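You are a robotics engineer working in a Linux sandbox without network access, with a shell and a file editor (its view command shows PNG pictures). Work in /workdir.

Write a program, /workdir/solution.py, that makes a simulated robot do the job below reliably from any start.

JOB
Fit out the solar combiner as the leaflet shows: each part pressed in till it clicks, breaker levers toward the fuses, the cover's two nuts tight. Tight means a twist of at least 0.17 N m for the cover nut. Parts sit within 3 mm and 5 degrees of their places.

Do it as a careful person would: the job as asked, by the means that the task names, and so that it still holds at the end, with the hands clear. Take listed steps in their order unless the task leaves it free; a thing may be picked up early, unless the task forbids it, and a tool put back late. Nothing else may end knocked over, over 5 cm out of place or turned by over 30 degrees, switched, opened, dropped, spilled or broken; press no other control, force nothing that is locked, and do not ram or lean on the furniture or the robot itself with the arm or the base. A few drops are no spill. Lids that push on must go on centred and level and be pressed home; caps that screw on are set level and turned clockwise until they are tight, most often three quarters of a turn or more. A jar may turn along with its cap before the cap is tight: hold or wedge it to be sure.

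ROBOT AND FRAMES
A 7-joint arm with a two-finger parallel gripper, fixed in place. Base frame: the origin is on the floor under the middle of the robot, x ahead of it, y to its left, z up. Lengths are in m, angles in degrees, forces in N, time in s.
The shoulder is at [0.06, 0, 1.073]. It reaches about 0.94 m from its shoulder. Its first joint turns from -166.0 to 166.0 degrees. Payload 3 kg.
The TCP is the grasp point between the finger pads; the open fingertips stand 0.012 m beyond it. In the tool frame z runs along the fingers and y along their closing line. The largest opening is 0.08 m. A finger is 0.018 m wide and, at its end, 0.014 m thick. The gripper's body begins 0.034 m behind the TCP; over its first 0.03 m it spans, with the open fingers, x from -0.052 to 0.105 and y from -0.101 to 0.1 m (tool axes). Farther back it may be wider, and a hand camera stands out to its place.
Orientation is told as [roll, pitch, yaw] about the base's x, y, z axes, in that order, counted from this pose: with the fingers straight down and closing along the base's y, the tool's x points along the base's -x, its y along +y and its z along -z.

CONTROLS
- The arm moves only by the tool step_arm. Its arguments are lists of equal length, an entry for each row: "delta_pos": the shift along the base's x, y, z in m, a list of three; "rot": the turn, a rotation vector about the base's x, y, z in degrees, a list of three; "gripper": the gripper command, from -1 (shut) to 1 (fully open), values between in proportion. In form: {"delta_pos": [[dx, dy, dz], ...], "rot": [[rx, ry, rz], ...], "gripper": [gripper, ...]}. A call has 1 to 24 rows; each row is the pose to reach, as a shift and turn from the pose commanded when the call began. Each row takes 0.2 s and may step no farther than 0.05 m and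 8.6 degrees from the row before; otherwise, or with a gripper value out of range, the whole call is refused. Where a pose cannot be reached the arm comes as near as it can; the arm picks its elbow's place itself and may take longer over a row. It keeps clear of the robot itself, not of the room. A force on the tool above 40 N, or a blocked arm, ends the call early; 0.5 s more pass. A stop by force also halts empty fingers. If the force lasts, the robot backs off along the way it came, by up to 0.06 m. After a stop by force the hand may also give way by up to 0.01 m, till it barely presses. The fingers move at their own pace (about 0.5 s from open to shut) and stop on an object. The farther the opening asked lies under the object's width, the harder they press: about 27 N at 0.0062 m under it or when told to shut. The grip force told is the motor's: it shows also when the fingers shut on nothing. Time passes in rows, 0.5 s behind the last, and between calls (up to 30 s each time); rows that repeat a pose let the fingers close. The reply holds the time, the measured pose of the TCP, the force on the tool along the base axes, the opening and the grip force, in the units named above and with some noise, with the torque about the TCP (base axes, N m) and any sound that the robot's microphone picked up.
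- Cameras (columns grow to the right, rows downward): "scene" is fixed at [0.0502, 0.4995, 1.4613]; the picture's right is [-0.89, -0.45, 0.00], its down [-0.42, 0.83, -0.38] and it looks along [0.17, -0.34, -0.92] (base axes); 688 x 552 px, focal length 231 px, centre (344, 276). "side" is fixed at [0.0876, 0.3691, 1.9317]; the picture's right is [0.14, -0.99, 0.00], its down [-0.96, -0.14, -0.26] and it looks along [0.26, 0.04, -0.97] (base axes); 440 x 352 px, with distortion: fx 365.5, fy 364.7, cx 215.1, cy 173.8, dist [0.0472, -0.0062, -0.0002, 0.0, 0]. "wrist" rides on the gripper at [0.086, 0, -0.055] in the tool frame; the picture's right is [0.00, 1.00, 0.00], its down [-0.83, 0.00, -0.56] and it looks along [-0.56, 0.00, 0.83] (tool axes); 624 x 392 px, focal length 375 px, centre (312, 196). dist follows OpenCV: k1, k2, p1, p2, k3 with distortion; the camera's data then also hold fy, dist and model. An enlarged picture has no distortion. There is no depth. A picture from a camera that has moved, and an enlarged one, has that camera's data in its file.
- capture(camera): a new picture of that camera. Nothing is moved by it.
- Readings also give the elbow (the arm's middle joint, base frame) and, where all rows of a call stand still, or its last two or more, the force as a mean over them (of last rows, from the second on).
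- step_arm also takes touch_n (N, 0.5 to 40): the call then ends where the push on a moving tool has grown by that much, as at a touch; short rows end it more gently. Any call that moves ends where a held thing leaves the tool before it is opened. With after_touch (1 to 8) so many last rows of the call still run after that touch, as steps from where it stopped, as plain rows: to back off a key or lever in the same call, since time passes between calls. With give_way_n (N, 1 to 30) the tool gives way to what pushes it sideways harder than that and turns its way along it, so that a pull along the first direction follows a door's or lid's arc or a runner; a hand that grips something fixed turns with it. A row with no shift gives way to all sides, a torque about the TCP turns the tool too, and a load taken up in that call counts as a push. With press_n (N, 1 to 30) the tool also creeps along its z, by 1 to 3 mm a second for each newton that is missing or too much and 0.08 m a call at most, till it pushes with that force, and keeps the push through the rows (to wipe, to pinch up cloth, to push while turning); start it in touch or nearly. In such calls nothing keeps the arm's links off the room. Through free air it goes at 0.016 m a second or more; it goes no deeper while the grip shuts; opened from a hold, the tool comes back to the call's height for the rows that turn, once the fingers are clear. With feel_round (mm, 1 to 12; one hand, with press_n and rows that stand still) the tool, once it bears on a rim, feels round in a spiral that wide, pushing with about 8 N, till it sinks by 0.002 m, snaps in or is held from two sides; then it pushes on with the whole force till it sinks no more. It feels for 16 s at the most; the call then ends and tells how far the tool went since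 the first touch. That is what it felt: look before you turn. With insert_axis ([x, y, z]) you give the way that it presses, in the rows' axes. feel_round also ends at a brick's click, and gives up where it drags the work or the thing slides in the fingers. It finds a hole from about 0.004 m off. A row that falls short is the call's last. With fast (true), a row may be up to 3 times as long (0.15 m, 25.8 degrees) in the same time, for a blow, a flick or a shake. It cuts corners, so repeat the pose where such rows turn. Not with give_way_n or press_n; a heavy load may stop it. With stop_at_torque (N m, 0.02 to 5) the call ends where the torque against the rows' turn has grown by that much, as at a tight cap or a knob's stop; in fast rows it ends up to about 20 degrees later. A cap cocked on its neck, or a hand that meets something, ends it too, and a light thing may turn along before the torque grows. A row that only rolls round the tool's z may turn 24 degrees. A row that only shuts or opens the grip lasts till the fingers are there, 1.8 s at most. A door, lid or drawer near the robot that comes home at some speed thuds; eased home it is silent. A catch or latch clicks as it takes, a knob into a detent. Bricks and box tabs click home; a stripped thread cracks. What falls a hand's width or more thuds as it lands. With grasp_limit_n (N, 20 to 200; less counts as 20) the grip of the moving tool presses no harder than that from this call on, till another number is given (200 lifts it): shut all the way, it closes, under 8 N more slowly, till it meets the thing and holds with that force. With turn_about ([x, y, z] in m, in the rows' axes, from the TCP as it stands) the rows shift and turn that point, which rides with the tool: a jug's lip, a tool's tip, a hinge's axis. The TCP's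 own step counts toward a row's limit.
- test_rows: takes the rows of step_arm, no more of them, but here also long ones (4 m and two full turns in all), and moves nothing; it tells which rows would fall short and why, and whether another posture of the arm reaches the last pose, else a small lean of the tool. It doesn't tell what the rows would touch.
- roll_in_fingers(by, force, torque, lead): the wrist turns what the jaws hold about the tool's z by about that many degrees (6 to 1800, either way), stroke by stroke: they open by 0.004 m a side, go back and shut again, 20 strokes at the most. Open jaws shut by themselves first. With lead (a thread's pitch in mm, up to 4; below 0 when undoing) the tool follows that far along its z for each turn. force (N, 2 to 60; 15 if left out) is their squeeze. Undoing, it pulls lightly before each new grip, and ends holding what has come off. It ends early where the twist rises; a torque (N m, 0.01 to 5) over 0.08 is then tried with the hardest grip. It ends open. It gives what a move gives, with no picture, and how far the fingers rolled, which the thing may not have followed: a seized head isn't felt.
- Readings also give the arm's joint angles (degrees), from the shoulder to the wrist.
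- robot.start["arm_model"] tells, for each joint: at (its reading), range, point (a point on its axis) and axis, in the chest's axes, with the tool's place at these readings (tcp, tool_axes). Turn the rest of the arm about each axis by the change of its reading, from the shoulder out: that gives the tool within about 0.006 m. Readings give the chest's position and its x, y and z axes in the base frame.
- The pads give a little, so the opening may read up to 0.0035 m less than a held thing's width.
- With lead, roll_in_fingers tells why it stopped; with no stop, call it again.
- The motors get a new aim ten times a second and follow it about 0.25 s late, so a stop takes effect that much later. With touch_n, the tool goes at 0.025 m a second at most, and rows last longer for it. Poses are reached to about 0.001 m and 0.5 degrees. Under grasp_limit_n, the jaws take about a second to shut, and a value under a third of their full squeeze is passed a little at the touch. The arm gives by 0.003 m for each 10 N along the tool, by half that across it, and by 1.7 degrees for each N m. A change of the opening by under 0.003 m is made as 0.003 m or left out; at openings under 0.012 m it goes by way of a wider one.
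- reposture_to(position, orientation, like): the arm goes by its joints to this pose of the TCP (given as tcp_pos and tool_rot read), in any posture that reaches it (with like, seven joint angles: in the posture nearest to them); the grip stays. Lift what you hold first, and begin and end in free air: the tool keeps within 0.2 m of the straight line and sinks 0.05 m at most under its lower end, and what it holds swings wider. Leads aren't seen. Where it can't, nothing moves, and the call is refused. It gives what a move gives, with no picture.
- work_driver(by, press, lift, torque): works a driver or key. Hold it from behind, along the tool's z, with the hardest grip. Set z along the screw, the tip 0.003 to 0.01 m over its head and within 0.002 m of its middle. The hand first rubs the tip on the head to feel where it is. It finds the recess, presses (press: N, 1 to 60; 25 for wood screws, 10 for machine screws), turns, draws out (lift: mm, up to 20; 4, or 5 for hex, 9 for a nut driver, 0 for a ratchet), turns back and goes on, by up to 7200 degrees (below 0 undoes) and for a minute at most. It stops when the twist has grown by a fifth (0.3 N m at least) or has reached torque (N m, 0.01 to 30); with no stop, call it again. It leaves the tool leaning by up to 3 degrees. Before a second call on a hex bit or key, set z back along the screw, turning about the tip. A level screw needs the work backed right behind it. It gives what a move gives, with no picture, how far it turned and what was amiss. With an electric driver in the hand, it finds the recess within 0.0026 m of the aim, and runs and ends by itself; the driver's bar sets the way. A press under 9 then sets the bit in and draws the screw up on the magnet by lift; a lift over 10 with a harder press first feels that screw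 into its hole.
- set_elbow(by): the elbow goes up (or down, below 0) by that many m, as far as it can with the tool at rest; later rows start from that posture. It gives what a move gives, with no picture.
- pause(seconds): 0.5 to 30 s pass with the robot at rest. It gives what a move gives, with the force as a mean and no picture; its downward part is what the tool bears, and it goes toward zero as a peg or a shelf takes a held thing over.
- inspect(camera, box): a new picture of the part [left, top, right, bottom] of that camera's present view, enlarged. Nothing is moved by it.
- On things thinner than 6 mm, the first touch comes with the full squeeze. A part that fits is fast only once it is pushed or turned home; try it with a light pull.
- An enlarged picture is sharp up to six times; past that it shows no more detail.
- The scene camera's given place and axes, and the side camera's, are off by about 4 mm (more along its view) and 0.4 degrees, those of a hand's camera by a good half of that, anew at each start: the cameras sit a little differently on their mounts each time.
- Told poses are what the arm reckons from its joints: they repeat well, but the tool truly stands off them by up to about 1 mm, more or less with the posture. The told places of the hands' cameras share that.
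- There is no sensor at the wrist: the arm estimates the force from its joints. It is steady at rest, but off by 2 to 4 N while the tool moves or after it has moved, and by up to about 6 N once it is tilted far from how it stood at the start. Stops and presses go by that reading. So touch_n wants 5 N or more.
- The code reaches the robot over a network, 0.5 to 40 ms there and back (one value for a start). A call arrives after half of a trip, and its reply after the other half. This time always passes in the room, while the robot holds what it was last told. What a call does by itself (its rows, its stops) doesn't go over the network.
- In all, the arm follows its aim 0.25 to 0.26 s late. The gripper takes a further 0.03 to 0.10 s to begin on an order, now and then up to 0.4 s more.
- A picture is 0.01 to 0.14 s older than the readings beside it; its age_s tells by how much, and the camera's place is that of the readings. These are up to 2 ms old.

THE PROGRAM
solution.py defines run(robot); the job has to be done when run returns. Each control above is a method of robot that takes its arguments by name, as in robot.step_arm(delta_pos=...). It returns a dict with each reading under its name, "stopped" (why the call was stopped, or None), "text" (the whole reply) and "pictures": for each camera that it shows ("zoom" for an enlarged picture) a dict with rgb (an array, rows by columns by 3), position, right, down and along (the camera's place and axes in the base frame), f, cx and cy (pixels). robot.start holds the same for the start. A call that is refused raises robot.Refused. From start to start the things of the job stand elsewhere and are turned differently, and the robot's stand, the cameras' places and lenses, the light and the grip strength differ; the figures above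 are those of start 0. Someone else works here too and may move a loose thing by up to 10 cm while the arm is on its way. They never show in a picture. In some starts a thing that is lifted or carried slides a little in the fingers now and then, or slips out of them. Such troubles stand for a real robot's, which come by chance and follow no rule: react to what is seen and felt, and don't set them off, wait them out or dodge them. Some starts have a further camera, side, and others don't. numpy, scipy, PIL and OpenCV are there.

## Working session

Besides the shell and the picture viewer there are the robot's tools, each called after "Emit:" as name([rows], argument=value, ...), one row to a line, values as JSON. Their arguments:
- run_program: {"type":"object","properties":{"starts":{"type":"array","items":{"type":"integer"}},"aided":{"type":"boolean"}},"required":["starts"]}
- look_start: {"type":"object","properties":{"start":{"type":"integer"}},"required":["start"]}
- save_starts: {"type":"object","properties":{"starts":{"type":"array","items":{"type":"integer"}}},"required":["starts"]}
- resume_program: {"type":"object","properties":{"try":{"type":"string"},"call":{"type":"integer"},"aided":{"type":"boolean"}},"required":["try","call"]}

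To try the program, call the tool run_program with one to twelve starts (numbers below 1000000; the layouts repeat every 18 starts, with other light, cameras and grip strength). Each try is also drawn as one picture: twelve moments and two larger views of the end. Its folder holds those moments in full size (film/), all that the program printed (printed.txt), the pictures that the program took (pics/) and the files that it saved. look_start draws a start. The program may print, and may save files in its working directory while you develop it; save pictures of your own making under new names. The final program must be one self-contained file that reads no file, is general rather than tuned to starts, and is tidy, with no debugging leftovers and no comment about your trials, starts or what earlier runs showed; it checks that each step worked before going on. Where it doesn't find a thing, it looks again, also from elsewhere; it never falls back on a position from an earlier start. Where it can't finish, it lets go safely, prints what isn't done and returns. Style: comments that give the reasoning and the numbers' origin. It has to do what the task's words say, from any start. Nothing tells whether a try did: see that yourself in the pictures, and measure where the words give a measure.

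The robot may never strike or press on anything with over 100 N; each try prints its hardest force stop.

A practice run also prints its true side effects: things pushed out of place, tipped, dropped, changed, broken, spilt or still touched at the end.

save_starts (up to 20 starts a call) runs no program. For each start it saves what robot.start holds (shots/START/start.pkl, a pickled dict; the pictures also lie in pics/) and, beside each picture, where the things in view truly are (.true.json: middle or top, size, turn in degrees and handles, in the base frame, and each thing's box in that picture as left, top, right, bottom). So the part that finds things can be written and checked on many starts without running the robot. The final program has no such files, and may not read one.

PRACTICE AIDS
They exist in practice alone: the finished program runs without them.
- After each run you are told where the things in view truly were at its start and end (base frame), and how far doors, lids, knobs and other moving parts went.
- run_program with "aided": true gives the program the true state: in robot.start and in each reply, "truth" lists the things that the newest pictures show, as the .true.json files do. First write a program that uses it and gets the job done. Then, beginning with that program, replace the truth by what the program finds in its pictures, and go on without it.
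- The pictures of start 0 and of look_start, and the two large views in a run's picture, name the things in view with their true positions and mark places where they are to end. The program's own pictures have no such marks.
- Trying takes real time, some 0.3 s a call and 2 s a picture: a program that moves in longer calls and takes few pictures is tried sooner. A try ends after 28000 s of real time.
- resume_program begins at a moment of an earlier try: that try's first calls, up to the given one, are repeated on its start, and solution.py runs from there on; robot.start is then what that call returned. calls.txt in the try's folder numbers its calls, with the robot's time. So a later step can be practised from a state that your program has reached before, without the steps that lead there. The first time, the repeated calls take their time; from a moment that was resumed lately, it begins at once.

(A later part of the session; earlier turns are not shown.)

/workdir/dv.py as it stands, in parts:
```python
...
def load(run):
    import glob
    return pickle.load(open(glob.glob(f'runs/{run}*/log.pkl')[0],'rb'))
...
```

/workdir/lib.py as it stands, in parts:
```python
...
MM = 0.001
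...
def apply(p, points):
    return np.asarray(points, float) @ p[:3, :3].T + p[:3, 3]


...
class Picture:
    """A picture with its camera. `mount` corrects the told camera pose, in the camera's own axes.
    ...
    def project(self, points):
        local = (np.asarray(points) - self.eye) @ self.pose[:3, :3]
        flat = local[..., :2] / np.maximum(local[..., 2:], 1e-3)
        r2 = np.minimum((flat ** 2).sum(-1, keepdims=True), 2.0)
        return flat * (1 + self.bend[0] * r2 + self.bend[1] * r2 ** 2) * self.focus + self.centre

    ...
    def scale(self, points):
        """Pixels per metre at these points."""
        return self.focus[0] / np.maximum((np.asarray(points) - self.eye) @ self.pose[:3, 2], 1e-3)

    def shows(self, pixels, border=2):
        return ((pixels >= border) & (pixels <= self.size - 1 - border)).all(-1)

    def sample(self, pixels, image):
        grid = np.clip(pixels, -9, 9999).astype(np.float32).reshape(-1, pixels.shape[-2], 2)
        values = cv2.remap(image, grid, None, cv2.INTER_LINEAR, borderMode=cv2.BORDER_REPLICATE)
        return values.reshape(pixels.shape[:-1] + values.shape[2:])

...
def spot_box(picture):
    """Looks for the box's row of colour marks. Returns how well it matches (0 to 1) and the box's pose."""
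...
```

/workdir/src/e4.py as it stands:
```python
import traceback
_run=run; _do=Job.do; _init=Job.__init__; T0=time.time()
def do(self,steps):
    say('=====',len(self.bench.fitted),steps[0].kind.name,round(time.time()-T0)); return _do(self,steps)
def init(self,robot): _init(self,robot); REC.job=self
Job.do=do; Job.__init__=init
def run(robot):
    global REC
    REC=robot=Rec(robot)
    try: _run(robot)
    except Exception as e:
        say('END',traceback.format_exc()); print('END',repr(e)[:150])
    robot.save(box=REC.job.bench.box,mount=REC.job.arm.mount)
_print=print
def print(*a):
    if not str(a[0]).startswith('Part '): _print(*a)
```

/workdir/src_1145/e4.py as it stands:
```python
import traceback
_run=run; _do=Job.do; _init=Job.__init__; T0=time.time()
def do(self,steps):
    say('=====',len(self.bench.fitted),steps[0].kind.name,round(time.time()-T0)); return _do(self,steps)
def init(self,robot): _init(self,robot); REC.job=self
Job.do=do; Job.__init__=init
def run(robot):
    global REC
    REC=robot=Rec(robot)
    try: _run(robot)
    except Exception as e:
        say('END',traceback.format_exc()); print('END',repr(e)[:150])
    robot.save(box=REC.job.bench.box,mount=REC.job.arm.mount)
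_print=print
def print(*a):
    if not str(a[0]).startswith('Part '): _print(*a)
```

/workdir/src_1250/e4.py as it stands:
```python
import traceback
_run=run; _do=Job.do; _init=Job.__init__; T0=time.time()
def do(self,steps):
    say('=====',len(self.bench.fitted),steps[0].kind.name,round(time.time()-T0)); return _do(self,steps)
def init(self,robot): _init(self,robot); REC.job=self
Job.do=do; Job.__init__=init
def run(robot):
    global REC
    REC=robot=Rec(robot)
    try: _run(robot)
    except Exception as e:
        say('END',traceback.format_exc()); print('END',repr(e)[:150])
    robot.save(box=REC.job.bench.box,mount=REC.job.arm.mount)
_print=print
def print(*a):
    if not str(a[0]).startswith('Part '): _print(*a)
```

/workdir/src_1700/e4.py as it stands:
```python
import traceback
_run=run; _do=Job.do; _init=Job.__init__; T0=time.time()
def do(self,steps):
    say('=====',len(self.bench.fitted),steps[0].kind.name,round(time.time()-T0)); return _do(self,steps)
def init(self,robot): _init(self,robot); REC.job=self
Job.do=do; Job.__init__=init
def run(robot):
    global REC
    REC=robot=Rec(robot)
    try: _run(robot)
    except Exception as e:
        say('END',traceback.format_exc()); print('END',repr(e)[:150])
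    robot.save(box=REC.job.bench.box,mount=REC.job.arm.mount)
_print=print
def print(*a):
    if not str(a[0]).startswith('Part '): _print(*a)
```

Emit:
run_program(starts=[2012,2013,2014,2015,2016,2017,2018,2019,2020,2021,2022,2023], aided=false)

```text
start 2012: the program ran to its end; ended at 1048 s after 485 calls; force stops 0; side effects: none; picture: runs/050_start2012/film.png
truly, at the start (base frame, m): clear cover middle [0.758, 0.295, 0.787], turned -113.0 degrees; blue string fuse middle [0.013, 0.624, 0.755], turned -43.0 degrees; yellow string fuse middle [0.042, 0.597, 0.755], turned -43.0 degrees; yellow string fuse middle [0.101, 0.542, 0.755], turned -43.0 degrees; blue string fuse middle [0.071, 0.569, 0.755], turned -43.0 degrees; fuse guard middle [0.194, 0.646, 0.766], turned -66.0 degrees; red surge plug middle [0.372, 0.633, 0.749], turned 29.0 degrees; circuit breaker middle [0.439, 0.212, 0.777], turned -63.0 degrees; green surge plug middle [0.224, 0.825, 0.749], turned 80.0 degrees; circuit breaker middle [0.523, 0.184, 0.777], turned -19.0 degrees; red surge plug middle [0.025, 0.528, 0.749], turned 83.0 degrees; circuit breaker middle [0.527, 0.093, 0.777], turned -36.0 degrees; comb bar middle [0.056, 0.724, 0.746], turned 148.0 degrees; cover nut middle [0.533, 0.319, 0.752], turned -80.0 degrees; cover nut middle [-0.05, 0.78, 0.752], turned -131.0 degrees
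truly, at the end (base frame, m): clear cover middle [0.357, 0.435, 0.814], turned -45.0 degrees; blue string fuse middle [0.287, 0.432, 0.767], turned -45.0 degrees; yellow string fuse middle [0.332, 0.387, 0.767], turned -45.0 degrees; yellow string fuse middle [0.309, 0.41, 0.767], turned -45.0 degrees; blue string fuse middle [0.354, 0.364, 0.767], turned -45.0 degrees; fuse guard middle [0.32, 0.398, 0.772], turned -45.0 degrees; red surge plug middle [0.338, 0.511, 0.783], turned 135.0 degrees; circuit breaker middle [0.418, 0.431, 0.793], turned -45.0 degrees; green surge plug middle [0.354, 0.495, 0.783], turned 135.0 degrees; circuit breaker middle [0.402, 0.446, 0.793], turned -45.0 degrees; red surge plug middle [0.369, 0.48, 0.783], turned 135.0 degrees; circuit breaker middle [0.433, 0.416, 0.793], turned -45.0 degrees; comb bar middle [0.439, 0.453, 0.813], turned -45.0 degrees; cover nut middle [0.284, 0.508, 0.852], turned -61.0 degrees; cover nut middle [0.43, 0.362, 0.852], turned -178.0 degrees; leaflet middle [0.549, 0.69, 0.873], turned -44.0 degrees
Part 13 (clear cover): the fingers met something on the way to the clear cover.
The combiner is fitted out.

start 2013: the program ran to its end; ended at 1238 s after 558 calls; force stops 0; side effects: none; picture: runs/050_start2013/film.png
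truly, at the start (base frame, m): clear cover middle [0.696, 0.301, 0.787], turned 145.0 degrees; blue string fuse middle [0.033, 0.782, 0.755], turned -59.0 degrees; yellow string fuse middle [0.054, 0.748, 0.755], turned -59.0 degrees; yellow string fuse middle [0.096, 0.68, 0.755], turned -59.0 degrees; blue string fuse middle [0.075, 0.714, 0.755], turned -59.0 degrees; fuse guard middle [0.265, 0.85, 0.766], turned -151.0 degrees; red surge plug middle [0.105, 0.511, 0.749], turned 108.0 degrees; circuit breaker middle [0.373, 0.287, 0.777], turned -44.0 degrees; green surge plug middle [0.293, 0.701, 0.749], turned -117.0 degrees; circuit breaker middle [0.415, 0.243, 0.777], turned -11.0 degrees; red surge plug middle [0.206, 0.735, 0.749], turned -143.0 degrees; circuit breaker middle [0.491, 0.157, 0.777], turned -75.0 degrees; comb bar middle [0.271, 0.363, 0.746], turned 153.0 degrees; cover nut middle [0.446, 0.625, 0.752], turned -46.0 degrees; cover nut middle [0.225, 0.425, 0.752], turned -139.0 degrees
truly, at the end (base frame, m): clear cover middle [0.357, 0.506, 0.814], turned 135.0 degrees; blue string fuse middle [0.355, 0.435, 0.767], turned -45.0 degrees; yellow string fuse middle [0.332, 0.458, 0.767], turned -45.0 degrees; yellow string fuse middle [0.309, 0.48, 0.767], turned -45.0 degrees; blue string fuse middle [0.286, 0.502, 0.767], turned -45.0 degrees; fuse guard middle [0.32, 0.469, 0.772], turned 135.0 degrees; red surge plug middle [0.369, 0.551, 0.783], turned 135.0 degrees; circuit breaker middle [0.402, 0.517, 0.793], turned -45.0 degrees; green surge plug middle [0.354, 0.565, 0.783], turned 135.0 degrees; circuit breaker middle [0.418, 0.502, 0.793], turned -45.0 degrees; red surge plug middle [0.338, 0.581, 0.783], turned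 -45.0 degrees; circuit breaker middle [0.433, 0.486, 0.793], turned -45.0 degrees; comb bar middle [0.439, 0.524, 0.813], turned 135.0 degrees; cover nut middle [0.43, 0.433, 0.852], turned -126.0 degrees; cover nut middle [0.284, 0.578, 0.852], turned -66.0 degrees; leaflet middle [0.572, 0.745, 0.873], turned -40.0 degrees
Part 12 (fuse guard): the part slipped out of the fingers.
Part 12 (fuse guard): the part slipped out of the fingers.
Part 12 (fuse guard): the part slipped out of the fingers.
The combiner is fitted out.

start 2014: the program ran to its end; ended at 1032 s after 485 calls; force stops 0; side effects: none; picture: runs/050_start2014/film.png
truly, at the start (base frame, m): clear cover middle [0.244, -0.649, 0.787], turned -127.0 degrees; blue string fuse middle [0.655, -0.011, 0.755], turned -137.0 degrees; yellow string fuse middle [0.626, -0.038, 0.755], turned -137.0 degrees; yellow string fuse middle [0.567, -0.092, 0.755], turned -137.0 degrees; blue string fuse middle [0.596, -0.065, 0.755], turned -137.0 degrees; fuse guard middle [0.741, -0.281, 0.766], turned 148.0 degrees; red surge plug middle [0.371, -0.2, 0.749], turned 160.0 degrees; circuit breaker middle [0.193, -0.409, 0.777], turned -153.0 degrees; green surge plug middle [0.804, -0.163, 0.749], turned -113.0 degrees; circuit breaker middle [0.157, -0.466, 0.777], turned -117.0 degrees; red surge plug middle [0.536, -0.009, 0.749], turned -52.0 degrees; circuit breaker middle [0.094, -0.534, 0.777], turned -143.0 degrees; comb bar middle [0.47, -0.082, 0.746], turned 153.0 degrees; cover nut middle [0.457, -0.161, 0.752], turned 116.0 degrees; cover nut middle [0.666, -0.399, 0.752], turned -177.0 degrees; fuse board middle [0.592, -0.069, 0.749], turned -137.0 degrees
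truly, at the end (base frame, m): clear cover middle [0.435, -0.358, 0.814], turned -135.0 degrees; blue string fuse middle [0.365, -0.355, 0.767], turned -135.0 degrees; yellow string fuse middle [0.387, -0.332, 0.767], turned -135.0 degrees; yellow string fuse middle [0.409, -0.309, 0.767], turned -135.0 degrees; blue string fuse middle [0.432, -0.287, 0.767], turned -135.0 degrees; fuse guard middle [0.398, -0.32, 0.772], turned -135.0 degrees; red surge plug middle [0.51, -0.338, 0.783], turned 44.0 degrees; circuit breaker middle [0.446, -0.402, 0.793], turned -135.0 degrees; green surge plug middle [0.495, -0.353, 0.783], turned -135.0 degrees; circuit breaker middle [0.431, -0.418, 0.793], turned -135.0 degrees; red surge plug middle [0.48, -0.369, 0.783], turned -135.0 degrees; circuit breaker middle [0.416, -0.433, 0.793], turned -135.0 degrees; comb bar middle [0.453, -0.44, 0.813], turned -135.0 degrees; cover nut middle [0.508, -0.284, 0.852], turned 159.0 degrees; cover nut middle [0.362, -0.43, 0.852], turned -70.0 degrees; leaflet middle [0.61, -0.673, 0.873], turned -134.0 degrees
The combiner is fitted out.

start 2015: the program ran to its end; ended at 1122 s after 486 calls; force stops 0; side effects: none; picture: runs/050_start2015/film.png
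truly, at the start (base frame, m): clear cover middle [0.73, 0.143, 0.787], turned 133.0 degrees; blue string fuse middle [0.189, 0.642, 0.755], turned -73.0 degrees; yellow string fuse middle [0.201, 0.604, 0.755], turned -73.0 degrees; yellow string fuse middle [0.224, 0.527, 0.755], turned -73.0 degrees; blue string fuse middle [0.212, 0.566, 0.755], turned -73.0 degrees; fuse guard middle [0.353, 0.7, 0.766], turned 156.0 degrees; red surge plug middle [0.094, 0.765, 0.749], turned 58.0 degrees; circuit breaker middle [0.495, 0.103, 0.777], turned -42.0 degrees; green surge plug middle [0.068, 0.719, 0.749], turned 139.0 degrees; circuit breaker middle [0.499, 0.193, 0.777], turned -51.0 degrees; red surge plug middle [0.103, 0.463, 0.749], turned 63.0 degrees; circuit breaker middle [0.59, 0.03, 0.777], turned -79.0 degrees; comb bar middle [0.423, 0.556, 0.746], turned -72.0 degrees; cover nut middle [0.263, 0.291, 0.752], turned -84.0 degrees; cover nut middle [0.278, 0.405, 0.752], turned 124.0 degrees; fuse board middle [0.214, 0.56, 0.749], turned -73.0 degrees
truly, at the end (base frame, m): clear cover middle [0.428, 0.364, 0.814], turned 135.0 degrees; blue string fuse middle [0.425, 0.294, 0.767], turned -45.0 degrees; yellow string fuse middle [0.38, 0.339, 0.767], turned -45.0 degrees; yellow string fuse middle [0.402, 0.316, 0.767], turned -45.0 degrees; blue string fuse middle [0.357, 0.362, 0.767], turned -45.0 degrees; fuse guard middle [0.391, 0.327, 0.772], turned 135.0 degrees; red surge plug middle [0.439, 0.409, 0.783], turned 135.0 degrees; circuit breaker middle [0.488, 0.36, 0.793], turned -45.0 degrees; green surge plug middle [0.425, 0.424, 0.783], turned 135.0 degrees; circuit breaker middle [0.473, 0.375, 0.793], turned -45.0 degrees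; red surge plug middle [0.409, 0.44, 0.783], turned -45.0 degrees; circuit breaker middle [0.503, 0.345, 0.793], turned -45.0 degrees; comb bar middle [0.51, 0.382, 0.813], turned -45.0 degrees; cover nut middle [0.355, 0.437, 0.852], turned 19.0 degrees; cover nut middle [0.501, 0.291, 0.852], turned 179.0 degrees; leaflet middle [0.673, 0.57, 0.873], turned -57.0 degrees
Part 7 (comb bar): the comb bar does not lie as it seemed to.
The combiner is fitted out.

start 2016: the program ran to its end; ended at 1083 s after 484 calls; force stops 0; side effects: none; picture: runs/050_start2016/film.png
truly, at the start (base frame, m): clear cover middle [0.718, 0.274, 0.787], turned -38.0 degrees; blue string fuse middle [0.072, 0.58, 0.755], turned -35.0 degrees; yellow string fuse middle [0.105, 0.557, 0.755], turned -35.0 degrees; yellow string fuse middle [0.171, 0.511, 0.755], turned -35.0 degrees; blue string fuse middle [0.138, 0.534, 0.755], turned -35.0 degrees; fuse guard middle [0.32, 0.74, 0.766], turned -67.0 degrees; red surge plug middle [0.183, 0.636, 0.749], turned 110.0 degrees; circuit breaker middle [0.51, 0.239, 0.777], turned -34.0 degrees; green surge plug middle [0.474, 0.635, 0.749], turned 36.0 degrees; circuit breaker middle [0.561, 0.146, 0.777], turned -44.0 degrees; red surge plug middle [0.037, 0.753, 0.749], turned 72.0 degrees; circuit breaker middle [0.649, 0.09, 0.777], turned -37.0 degrees; comb bar middle [0.539, 0.555, 0.746], turned 95.0 degrees; cover nut middle [0.238, 0.675, 0.752], turned -97.0 degrees; cover nut middle [0.601, 0.498, 0.752], turned -116.0 degrees; fuse board middle [0.143, 0.53, 0.749], turned -35.0 degrees
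truly, at the end (base frame, m): clear cover middle [0.428, 0.435, 0.814], turned -45.0 degrees; blue string fuse middle [0.425, 0.364, 0.767], turned -45.0 degrees; yellow string fuse middle [0.403, 0.387, 0.767], turned -45.0 degrees; blue string fuse middle [0.358, 0.433, 0.767], turned -45.0 degrees; fuse guard middle [0.391, 0.398, 0.772], turned -45.0 degrees; red surge plug middle [0.409, 0.51, 0.783], turned 135.0 degrees; circuit breaker middle [0.473, 0.446, 0.793], turned -45.0 degrees; green surge plug middle [0.424, 0.495, 0.783], turned -45.0 degrees; circuit breaker middle [0.488, 0.431, 0.793], turned -45.0 degrees; red surge plug middle [0.439, 0.48, 0.783], turned 135.0 degrees; circuit breaker middle [0.503, 0.416, 0.793], turned -45.0 degrees; comb bar middle [0.51, 0.453, 0.813], turned -44.0 degrees; cover nut middle [0.355, 0.508, 0.852], turned -115.0 degrees; cover nut middle [0.501, 0.362, 0.852], turned 75.0 degrees; leaflet middle [0.624, 0.722, 0.873], turned -42.0 degrees
Part 3 (red plug): the fingers missed the red plug.
Part 7 (comb bar): the part slipped out of the fingers.
The combiner is fitted out.

start 2017: the program ran to its end; ended at 1241 s after 567 calls; force stops 0; side effects: none; picture: runs/050_start2017/film.png
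truly, at the start (base frame, m): clear cover middle [0.682, 0.246, 0.787], turned -50.0 degrees; blue string fuse middle [0.046, 0.644, 0.755], turned -47.0 degrees; yellow string fuse middle [0.073, 0.615, 0.755], turned -47.0 degrees; yellow string fuse middle [0.128, 0.556, 0.755], turned -47.0 degrees; blue string fuse middle [0.101, 0.585, 0.755], turned -47.0 degrees; fuse guard middle [0.143, 0.804, 0.766], turned -147.0 degrees; red surge plug middle [0.237, 0.59, 0.749], turned 156.0 degrees; circuit breaker middle [0.475, 0.218, 0.777], turned -70.0 degrees; green surge plug middle [0.385, 0.649, 0.749], turned -79.0 degrees; circuit breaker middle [0.488, 0.121, 0.777], turned -20.0 degrees; red surge plug middle [0.178, 0.391, 0.749], turned -163.0 degrees; circuit breaker middle [0.567, 0.102, 0.777], turned -57.0 degrees; comb bar middle [0.507, 0.532, 0.746], turned 78.0 degrees; cover nut middle [0.382, 0.745, 0.752], turned 136.0 degrees; cover nut middle [0.355, 0.226, 0.752], turned 127.0 degrees
truly, at the end (base frame, m): clear cover middle [0.392, 0.4, 0.814], turned -45.0 degrees; blue string fuse middle [0.39, 0.329, 0.767], turned -45.0 degrees; yellow string fuse middle [0.367, 0.351, 0.767], turned -45.0 degrees; yellow string fuse middle [0.345, 0.374, 0.767], turned -45.0 degrees; blue string fuse middle [0.322, 0.397, 0.767], turned -45.0 degrees; fuse guard middle [0.356, 0.363, 0.772], turned 135.0 degrees; red surge plug middle [0.374, 0.475, 0.783], turned 135.0 degrees; circuit breaker middle [0.438, 0.411, 0.793], turned -45.0 degrees; green surge plug middle [0.389, 0.46, 0.783], turned 135.0 degrees; circuit breaker middle [0.453, 0.396, 0.793], turned -45.0 degrees; red surge plug middle [0.404, 0.445, 0.783], turned 135.0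 degrees; circuit breaker middle [0.468, 0.38, 0.793], turned -45.0 degrees; comb bar middle [0.475, 0.418, 0.813], turned -45.0 degrees; cover nut middle [0.465, 0.327, 0.852], turned 93.0 degrees; cover nut middle [0.32, 0.472, 0.852], turned -65.0 degrees; leaflet middle [0.671, 0.615, 0.873], turned -45.0 degrees
The combiner is fitted out.

start 2018: the program ran to its end; ended at 1141 s after 518 calls; force stops 0; side effects: none; picture: runs/050_start2018/film.png
truly, at the start (base frame, m): clear cover middle [0.776, 0.247, 0.787], turned 54.0 degrees; blue string fuse middle [0.067, 0.618, 0.755], turned -43.0 degrees; yellow string fuse middle [0.097, 0.591, 0.755], turned -43.0 degrees; yellow string fuse middle [0.155, 0.536, 0.755], turned -43.0 degrees; blue string fuse middle [0.126, 0.564, 0.755], turned -43.0 degrees; fuse guard middle [0.223, 0.688, 0.766], turned 9.0 degrees; red surge plug middle [0.332, 0.605, 0.749], turned -54.0 degrees; circuit breaker middle [0.497, 0.25, 0.777], turned -77.0 degrees; green surge plug middle [0.417, 0.661, 0.749], turned -25.0 degrees; circuit breaker middle [0.509, 0.172, 0.777], turned -42.0 degrees; red surge plug middle [0.549, 0.521, 0.749], turned -168.0 degrees; circuit breaker middle [0.576, 0.1, 0.777], turned -57.0 degrees; comb bar middle [0.206, 0.415, 0.746], turned -147.0 degrees; cover nut middle [0.334, 0.27, 0.752], turned -36.0 degrees; cover nut middle [0.137, 0.453, 0.752], turned -150.0 degrees; fuse board middle [0.13, 0.559, 0.749], turned -43.0 degrees
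truly, at the end (base frame, m): clear cover middle [0.428, 0.435, 0.814], turned 135.0 degrees; blue string fuse middle [0.425, 0.365, 0.767], turned -45.0 degrees; yellow string fuse middle [0.403, 0.387, 0.767], turned -45.0 degrees; yellow string fuse middle [0.379, 0.409, 0.767], turned -45.0 degrees; blue string fuse middle [0.357, 0.432, 0.767], turned -45.0 degrees; fuse guard middle [0.391, 0.398, 0.772], turned -45.0 degrees; red surge plug middle [0.409, 0.51, 0.783], turned 135.0 degrees; circuit breaker middle [0.473, 0.446, 0.793], turned -45.0 degrees; green surge plug middle [0.425, 0.495, 0.783], turned -45.0 degrees; circuit breaker middle [0.488, 0.431, 0.793], turned -45.0 degrees; red surge plug middle [0.439, 0.48, 0.783], turned 135.0 degrees; circuit breaker middle [0.503, 0.416, 0.793], turned -45.0 degrees; comb bar middle [0.51, 0.453, 0.813], turned 136.0 degrees; cover nut middle [0.501, 0.362, 0.852], turned -45.0 degrees; cover nut middle [0.355, 0.508, 0.852], turned 146.0 degrees; leaflet middle [0.659, 0.64, 0.873], turned -42.0 degrees
Part 4 (breaker): the part slipped out of the fingers.
Part 15 (cover nut): the part slipped out of the fingers.
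The combiner is fitted out.

start 2019: the program ran to its end; ended at 1710 s after 691 calls; force stops 0; side effects: none; picture: runs/050_start2019/film.png
truly, at the start (base frame, m): clear cover middle [0.763, 0.25, 0.787], turned -33.0 degrees; blue string fuse middle [0.051, 0.639, 0.755], turned -32.0 degrees; yellow string fuse middle [0.085, 0.618, 0.755], turned -32.0 degrees; yellow string fuse middle [0.152, 0.575, 0.755], turned -32.0 degrees; blue string fuse middle [0.119, 0.597, 0.755], turned -32.0 degrees; fuse guard middle [0.256, 0.633, 0.766], turned 126.0 degrees; red surge plug middle [0.197, 0.431, 0.749], turned -110.0 degrees; circuit breaker middle [0.45, 0.204, 0.777], turned -52.0 degrees; green surge plug middle [0.487, 0.629, 0.749], turned 1.0 degrees; circuit breaker middle [0.489, 0.183, 0.777], turned -46.0 degrees; red surge plug middle [0.381, 0.615, 0.749], turned 114.0 degrees; circuit breaker middle [0.573, 0.077, 0.777], turned -38.0 degrees; comb bar middle [0.333, 0.328, 0.746], turned 4.0 degrees; cover nut middle [0.108, 0.477, 0.752], turned -88.0 degrees; cover nut middle [0.498, 0.53, 0.752], turned 17.0 degrees
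truly, at the end (base frame, m): clear cover middle [0.428, 0.435, 0.814], turned -45.0 degrees; blue string fuse middle [0.425, 0.364, 0.767], turned -45.0 degrees; yellow string fuse middle [0.38, 0.409, 0.767], turned -45.0 degrees; yellow string fuse middle [0.402, 0.387, 0.767], turned -45.0 degrees; blue string fuse middle [0.358, 0.433, 0.767], turned -45.0 degrees; fuse guard middle [0.391, 0.398, 0.772], turned 135.0 degrees; red surge plug middle [0.439, 0.48, 0.783], turned 135.0 degrees; circuit breaker middle [0.473, 0.446, 0.793], turned -45.0 degrees; green surge plug middle [0.425, 0.495, 0.783], turned 135.0 degrees; circuit breaker middle [0.488, 0.431, 0.793], turned -45.0 degrees; red surge plug middle [0.409, 0.51, 0.783], turned -46.0 degrees; circuit breaker middle [0.503, 0.416, 0.793], turned -46.0 degrees; comb bar middle [0.51, 0.453, 0.813], turned -45.0 degrees; cover nut middle [0.501, 0.362, 0.852], turned 66.0 degrees; cover nut middle [0.355, 0.508, 0.852], turned 0.0 degrees; leaflet middle [0.657, 0.675, 0.873], turned -45.0 degrees
Part 1 (red plug): the fingers met something on the way to the red plug.
Part 1 (red plug): the part slipped out of the fingers.
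Part 3 (red plug): the part slipped out of the fingers.
Part 3 (red plug): the hand stopped 17 mm and 1 degrees short.
Part 7 (comb bar): the part slipped out of the fingers.
The combiner is fitted out.

start 2020: the program ran to its end; ended at 1269 s after 575 calls; force stops 0; side effects: none; picture: runs/050_start2020/film.png
truly, at the start (base frame, m): clear cover middle [0.84, -0.274, 0.787], turned 179.0 degrees; blue string fuse middle [0.59, 0.457, 0.755], turned -91.0 degrees; yellow string fuse middle [0.59, 0.417, 0.755], turned -91.0 degrees; yellow string fuse middle [0.589, 0.337, 0.755], turned -91.0 degrees; blue string fuse middle [0.589, 0.377, 0.755], turned -91.0 degrees; fuse guard middle [0.852, 0.408, 0.766], turned -170.0 degrees; red surge plug middle [0.883, 0.266, 0.749], turned -140.0 degrees; circuit breaker middle [0.603, -0.109, 0.777], turned -74.0 degrees; green surge plug middle [0.621, 0.537, 0.749], turned -173.0 degrees; circuit breaker middle [0.594, -0.186, 0.777], turned -92.0 degrees; red surge plug middle [0.545, 0.058, 0.749], turned -140.0 degrees; circuit breaker middle [0.583, -0.294, 0.777], turned -118.0 degrees; comb bar middle [0.512, 0.22, 0.746], turned 95.0 degrees; cover nut middle [0.525, 0.34, 0.752], turned -7.0 degrees; cover nut middle [0.662, 0.43, 0.752], turned 24.0 degrees
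truly, at the end (base frame, m): clear cover middle [0.71, 0.105, 0.814], turned -90.0 degrees; blue string fuse middle [0.658, 0.057, 0.767], turned -90.0 degrees; yellow string fuse middle [0.659, 0.121, 0.767], turned -90.0 degrees; yellow string fuse middle [0.659, 0.089, 0.767], turned -90.0 degrees; blue string fuse middle [0.659, 0.153, 0.767], turned -90.0 degrees; fuse guard middle [0.658, 0.105, 0.772], turned -90.0 degrees; red surge plug middle [0.75, 0.129, 0.783], turned -90.0 degrees; circuit breaker middle [0.75, 0.081, 0.793], turned -90.0 degrees; green surge plug middle [0.75, 0.15, 0.783], turned 90.0 degrees; circuit breaker middle [0.75, 0.059, 0.793], turned -90.0 degrees; red surge plug middle [0.75, 0.172, 0.783], turned 90.0 degrees; circuit breaker middle [0.75, 0.038, 0.793], turned -90.0 degrees; comb bar middle [0.781, 0.059, 0.813], turned 89.0 degrees; cover nut middle [0.71, 0.002, 0.852], turned 81.0 degrees; cover nut middle [0.71, 0.208, 0.852], turned 111.0 degrees; leaflet middle [1.047, 0.088, 0.873], turned -88.0 degrees
Part 3 (red plug): the part slipped out of the fingers.
Part 13 (clear cover): the part slipped out of the fingers.
The combiner is fitted out.

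start 2021: the program ran to its end; ended at 1106 s after 499 calls; force stops 1, the hardest at 40 N; side effects: none; picture: runs/050_start2021/film.png
truly, at the start (base frame, m): clear cover middle [0.701, -0.367, 0.787], turned 85.0 degrees; blue string fuse middle [0.504, 0.379, 0.755], turned -99.0 degrees; yellow string fuse middle [0.498, 0.339, 0.755], turned -99.0 degrees; yellow string fuse middle [0.486, 0.26, 0.755], turned -99.0 degrees; blue string fuse middle [0.492, 0.3, 0.755], turned -99.0 degrees; fuse guard middle [0.742, 0.366, 0.766], turned 20.0 degrees; red surge plug middle [0.659, 0.17, 0.749], turned -80.0 degrees; circuit breaker middle [0.455, -0.201, 0.777], turned -62.0 degrees; green surge plug middle [0.711, 0.258, 0.749], turned -37.0 degrees; circuit breaker middle [0.51, -0.28, 0.777], turned -73.0 degrees; red surge plug middle [0.726, 0.059, 0.749], turned 60.0 degrees; circuit breaker middle [0.412, -0.341, 0.777], turned -85.0 degrees; comb bar middle [0.386, 0.202, 0.746], turned -66.0 degrees; cover nut middle [0.619, 0.234, 0.752], turned 28.0 degrees; cover nut middle [0.601, 0.436, 0.752], turned -123.0 degrees; fuse board middle [0.491, 0.294, 0.749], turned -99.0 degrees
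truly, at the end (base frame, m): clear cover middle [0.561, 0.005, 0.814], turned 90.0 degrees; blue string fuse middle [0.508, -0.043, 0.767], turned -90.0 degrees; yellow string fuse middle [0.507, -0.011, 0.767], turned -90.0 degrees; yellow string fuse middle [0.507, 0.021, 0.767], turned -90.0 degrees; blue string fuse middle [0.509, 0.053, 0.767], turned -90.0 degrees; fuse guard middle [0.508, 0.005, 0.772], turned 90.0 degrees; red surge plug middle [0.6, 0.028, 0.783], turned 90.0 degrees; circuit breaker middle [0.6, -0.019, 0.793], turned -90.0 degrees; green surge plug middle [0.6, 0.05, 0.783], turned 90.0 degrees; circuit breaker middle [0.6, -0.04, 0.793], turned -90.0 degrees; red surge plug middle [0.6, 0.072, 0.783], turned 90.0 degrees; circuit breaker middle [0.6, -0.062, 0.793], turned -89.0 degrees; comb bar middle [0.631, -0.041, 0.813], turned -90.0 degrees; cover nut middle [0.56, 0.108, 0.852], turned 159.0 degrees; cover nut middle [0.56, -0.098, 0.852], turned -136.0 degrees; leaflet middle [0.886, 0.071, 0.873], turned -90.0 degrees
Part 1 (red plug): the red plug is not where it was.
The combiner is fitted out.

start 2022: the program ran to its end; ended at 1079 s after 485 calls; force stops 0; side effects: none; picture: runs/050_start2022/film.png
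truly, at the start (base frame, m): clear cover middle [0.626, -0.377, 0.787], turned -101.0 degrees; blue string fuse middle [0.447, 0.314, 0.755], turned -89.0 degrees; yellow string fuse middle [0.448, 0.274, 0.755], turned -89.0 degrees; yellow string fuse middle [0.45, 0.194, 0.755], turned -89.0 degrees; blue string fuse middle [0.449, 0.234, 0.755], turned -89.0 degrees; fuse guard middle [0.578, 0.235, 0.766], turned 161.0 degrees; red surge plug middle [0.609, 0.485, 0.749], turned -163.0 degrees; circuit breaker middle [0.432, -0.258, 0.777], turned -54.0 degrees; green surge plug middle [0.625, 0.395, 0.749], turned 97.0 degrees; circuit breaker middle [0.436, -0.32, 0.777], turned -101.0 degrees; red surge plug middle [0.718, 0.043, 0.749], turned 168.0 degrees; circuit breaker middle [0.421, -0.406, 0.777], turned -67.0 degrees; comb bar middle [0.526, 0.119, 0.748], turned -56.0 degrees; cover nut middle [0.391, -0.008, 0.752], turned -142.0 degrees; cover nut middle [0.474, 0.389, 0.752], turned -19.0 degrees
truly, at the end (base frame, m): clear cover middle [0.561, -0.045, 0.814], turned -90.0 degrees; blue string fuse middle [0.509, -0.093, 0.767], turned -90.0 degrees; yellow string fuse middle [0.509, -0.061, 0.767], turned -90.0 degrees; yellow string fuse middle [0.509, -0.029, 0.767], turned -90.0 degrees; blue string fuse middle [0.509, 0.003, 0.767], turned -90.0 degrees; fuse guard middle [0.508, -0.045, 0.772], turned 90.0 degrees; red surge plug middle [0.6, -0.021, 0.783], turned 90.0 degrees; circuit breaker middle [0.6, -0.09, 0.793], turned -90.0 degrees; green surge plug middle [0.6, -0.001, 0.783], turned 90.0 degrees; circuit breaker middle [0.6, -0.069, 0.793], turned -90.0 degrees; red surge plug middle [0.6, 0.022, 0.783], turned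 -90.0 degrees; circuit breaker middle [0.6, -0.112, 0.793], turned -90.0 degrees; comb bar middle [0.631, -0.09, 0.813], turned -89.0 degrees; cover nut middle [0.56, 0.058, 0.852], turned -102.0 degrees; cover nut middle [0.56, -0.148, 0.852], turned -114.0 degrees; leaflet middle [0.907, -0.072, 0.873], turned -94.0 degrees
Part 3 (red plug): the fingers missed the red plug.
The combiner is fitted out.

start 2023: the program ran to its end; ended at 1127 s after 539 calls; force stops 0; side effects: none; picture: runs/050_start2023/film.png
truly, at the start (base frame, m): clear cover middle [0.63, 0.235, 0.787], turned -39.0 degrees; blue string fuse middle [0.015, 0.556, 0.755], turned -35.0 degrees; yellow string fuse middle [0.048, 0.533, 0.755], turned -35.0 degrees; yellow string fuse middle [0.114, 0.488, 0.755], turned -35.0 degrees; blue string fuse middle [0.081, 0.51, 0.755], turned -35.0 degrees; fuse guard middle [0.244, 0.718, 0.766], turned -45.0 degrees; red surge plug middle [0.399, 0.775, 0.749], turned 11.0 degrees; circuit breaker middle [0.401, 0.221, 0.777], turned -69.0 degrees; green surge plug middle [0.038, 0.702, 0.749], turned -102.0 degrees; circuit breaker middle [0.483, 0.117, 0.777], turned -44.0 degrees; red surge plug middle [0.436, 0.592, 0.749], turned 72.0 degrees; circuit breaker middle [0.515, 0.061, 0.777], turned -22.0 degrees; comb bar middle [0.138, 0.597, 0.746], turned -148.0 degrees; cover nut middle [0.252, 0.315, 0.752], turned -30.0 degrees; cover nut middle [0.079, 0.638, 0.752], turned -176.0 degrees
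truly, at the end (base frame, m): clear cover middle [0.357, 0.436, 0.814], turned -45.0 degrees; blue string fuse middle [0.355, 0.364, 0.767], turned -45.0 degrees; yellow string fuse middle [0.309, 0.41, 0.767], turned -45.0 degrees; yellow string fuse middle [0.331, 0.387, 0.768], turned -45.0 degrees; blue string fuse middle [0.287, 0.432, 0.767], turned -45.0 degrees; fuse guard middle [0.32, 0.398, 0.772], turned -45.0 degrees; red surge plug middle [0.369, 0.479, 0.783], turned -45.0 degrees; circuit breaker middle [0.402, 0.446, 0.793], turned -45.0 degrees; green surge plug middle [0.353, 0.495, 0.783], turned 135.0 degrees; circuit breaker middle [0.418, 0.431, 0.793], turned -45.0 degrees; red surge plug middle [0.338, 0.511, 0.783], turned 135.0 degrees; circuit breaker middle [0.433, 0.416, 0.793], turned -45.0 degrees; comb bar middle [0.439, 0.453, 0.813], turned -45.0 degrees; cover nut middle [0.284, 0.508, 0.852], turned 121.0 degrees; cover nut middle [0.43, 0.362, 0.852], turned -166.0 degrees; leaflet middle [0.676, 0.592, 0.873], turned -47.0 degrees
Part 14 (cover nut): the part slipped out of the fingers.
Part 15 (cover nut): the cover nut does not lie as it seemed to.
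Part 15 (cover nut): the cover nut does not lie as it seemed to.
The combiner is fitted out.
```

```bash
cd /workdir && cat gv.py; ls runs/050_start2016/pics | tail -30 | tr '\n' ' '; echo; ls runs/050_start2016/pics | wc -l; head -c 600 runs/050_start2021/calls.txt; grep -v -E 'step_arm$|capture$|inspect$|roll_in_fingers$' runs/050_start2021/calls.txt | head -20
```

```text
# montage of the pictures in which the guard is first held over the box (fuses still visible) : gv.py RUN starts...
import sys,glob,cv2,numpy as np,json
from lib import *
tiles=[]
for s in sys.argv[2:]:
    fs=sorted(glob.glob(f'runs/{sys.argv[1]}_start{s}/pics/*_wrist.png'),key=lambda f:int(f.split('/')[-1].split('_')[0]))
    sc=[]
    for f in fs:
        im=cv2.imread(f)[...,::-1].astype(float); r,g,b=im[150:390,200:420].reshape(-1,3).T
        sc.append(((r>1.5*g)&(g>1.25*b)&(r>50)).mean())
    ks=[k for k in range(len(fs)) if sc[k]>0.3 and k>len(fs)*0.6]
    k=ks[0]; print(s,[fs[k].split('/')[-1] for k in ks])
    for j in (k-2,k-1,ks[min(2,len(ks)-1)]): tiles.append(cv2.resize(cv2.imread(fs[j]),(468,294)))
cv2.imwrite('v/p.png',np.vstack([np.hstack(tiles[i:i+3]) for i in range(0,len(tiles),3)]))
437_wrist.json 437_wrist.png 439_wrist.json 439_wrist.png 443_wrist.json 443_wrist.png 445_wrist.json 445_wrist.png 450_wrist.json 450_wrist.png 460_wrist.json 460_wrist.png 462_wrist.json 462_wrist.png 466_wrist.json 466_wrist.png 468_wrist.json 468_wrist.png 473_wrist.json 473_wrist.png 495_wrist.json 495_wrist.png 498_wrist.json 498_wrist.png 502_wrist.json 502_wrist.png 504_wrist.json 504_wrist.png 510_wrist.json 510_wrist.png 
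238
1 5.4 s step_arm
2 7.5 s step_arm
3 7.5 s inspect
4 10.9 s step_arm
5 10.9 s inspect
6 14.2 s step_arm
7 14.2 s inspect
8 17.4 s step_arm
9 17.4 s capture
10 20.1 s step_arm
11 20.2 s capture
12 23.1 s step_arm
13 23.1 s capture
14 24.8 s step_arm
15 24.8 s capture
16 27.8 s step_arm
17 27.8 s capture
18 30.5 s step_arm
19 30.5 s capture
20 62.9 s step_arm
21 62.9 s capture
22 68.9 s step_arm
23 68.9 s capture
24 69.9 s inspect
25 77.3 s step_arm
26 78.6 s set_elbow
27 78.6 s capture
28 79.8 s step_arm
29 81.3 s step_arm
30 83.1 s step_arm
31 83.2 s capture
32 91.0 s step_arm
33 91.0 s capture26 78.6 s set_elbow
437 734.2 s set_elbow
```

```bash
cd /workdir && ./build.sh src/x_dev.py src/e4.py && python3 gv.py 050 2016 2019 2020 && cp final_1700.py solution.py && cmp solution.py runs/050_start2023/solution.py && echo same; ls runs/050_start2021 runs/050_start2021/film; cat runs/050_start2021/printed.txt
```

```text
2016 ['416_wrist.png', '420_wrist.png', '422_wrist.png', '427_wrist.png']
2019 ['614_wrist.png', '617_wrist.png', '622_wrist.png']
2020 ['479_wrist.png', '483_wrist.png', '490_wrist.png', '494_wrist.png', '497_wrist.png', '502_wrist.png']
same
runs/050_start2021:
calls.txt
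film
film.png
pics
printed.txt
solution.py

runs/050_start2021/film:
00_0s.png
01_63s.png
02_91s.png
03_134s.png
04_169s.png
05_239s.png
06_305s.png
07_437s.png
08_540s.png
09_790s.png
10_982s.png
11_1106s.png
Part 1 (red plug): the red plug is not where it was.
The combiner is fitted out.
```

View /workdir/v/p.png

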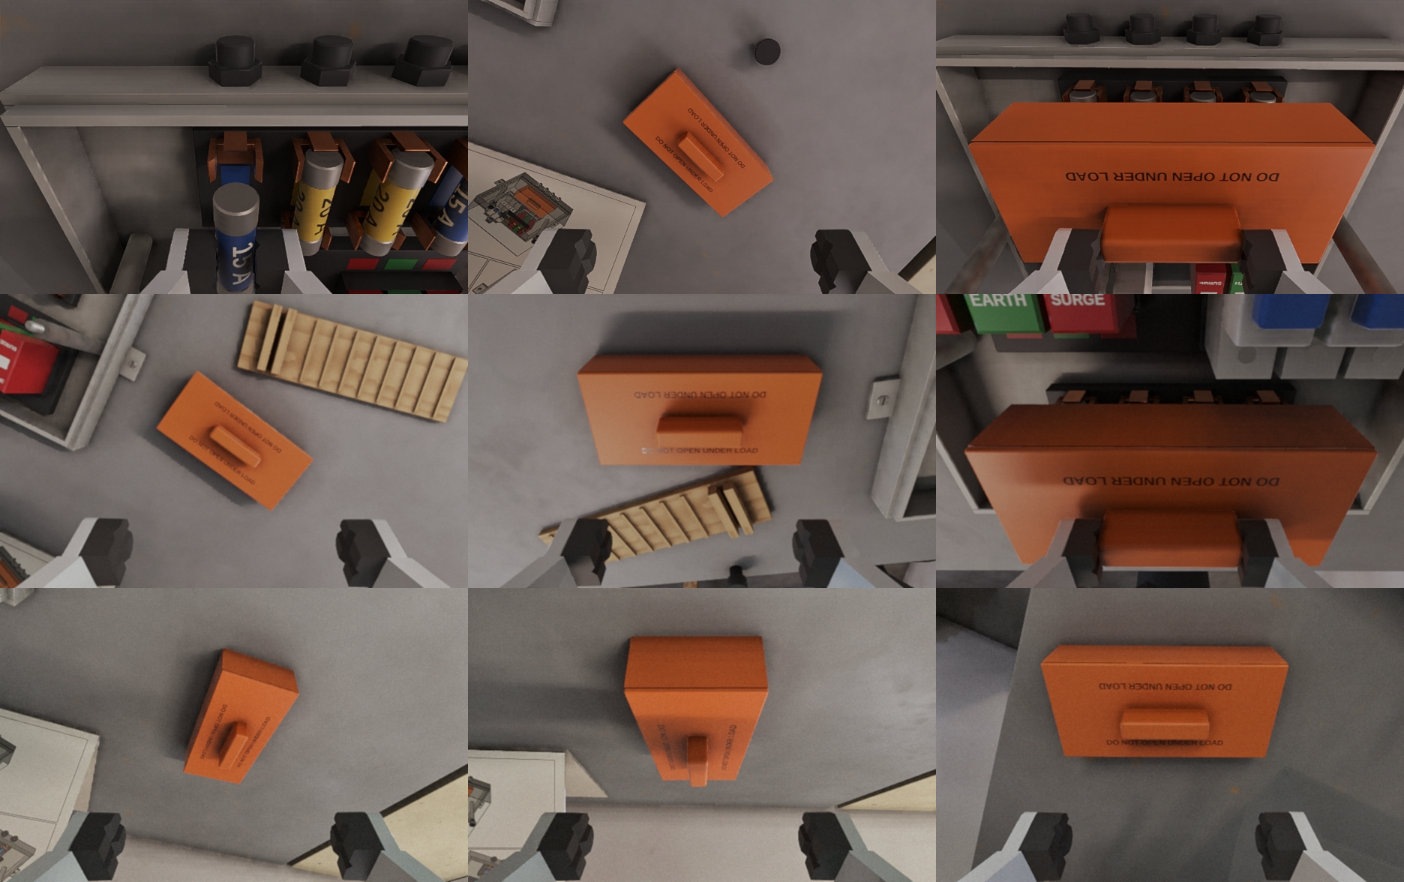

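```bash
cd /workdir && cat > pt.py <<'E'
# montage of the plugs' tops, rectified from a picture taken after they were fitted
import glob,json,cv2,re,numpy as np,sys
from lib import *
tiles=[]
for d in sorted(glob.glob('runs/049_start*')+glob.glob('runs/050_start*')):
    fs=sorted(glob.glob(d+'/pics/*_wrist.png'),key=lambda f:int(f.split('/')[-1].split('_')[0]))
    def P(f):
        j=json.load(open(f[:-4]+'.json')); j['rgb']=cv2.imread(f)[...,::-1]; return j
    best=max((spot_box(Picture(P(f))) for f in fs[1:5:3]),key=lambda x:x[0]); box=best[1]
    g=np.stack(np.meshgrid(np.linspace(-88,-3,204),np.linspace(70,10,144),[70.3]),-1)[:,:,0]*MM
    w=apply(box,g); cand=[]
    for f in fs[int(len(fs)*.5):]:
        p=Picture(P(f)); px=p.project(w)
        if p.shows(px).mean()<.97: continue
        im=p.sample(px,np.asarray(P(f)['rgb'],np.float32)); r,gg,b=im[...,0],im[...,1],im[...,2]
        cand.append((min(((gg>1.3*r)).mean()*2,(r>1.5*gg).mean())*min(p.scale(w[72,102]),1800)**.5,im))
    im=max(cand,key=lambda c:c[0])[1] if cand else np.zeros((144,204,3))
    im=np.ascontiguousarray(np.clip(im*170/max(np.percentile(im,95),1),0,255).astype(np.uint8)[...,::-1]); cv2.putText(im,d[-4:],(2,12),0,.45,(0,255,255),1); tiles.append(im)
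cv2.imwrite('v/p.png',np.vstack([np.hstack(tiles[i:i+6]) for i in range(0,24,6)]))
E
time python3 pt.py
```

```text
real	0m33.707s
user	0m32.447s
sys	0m0.701s
```

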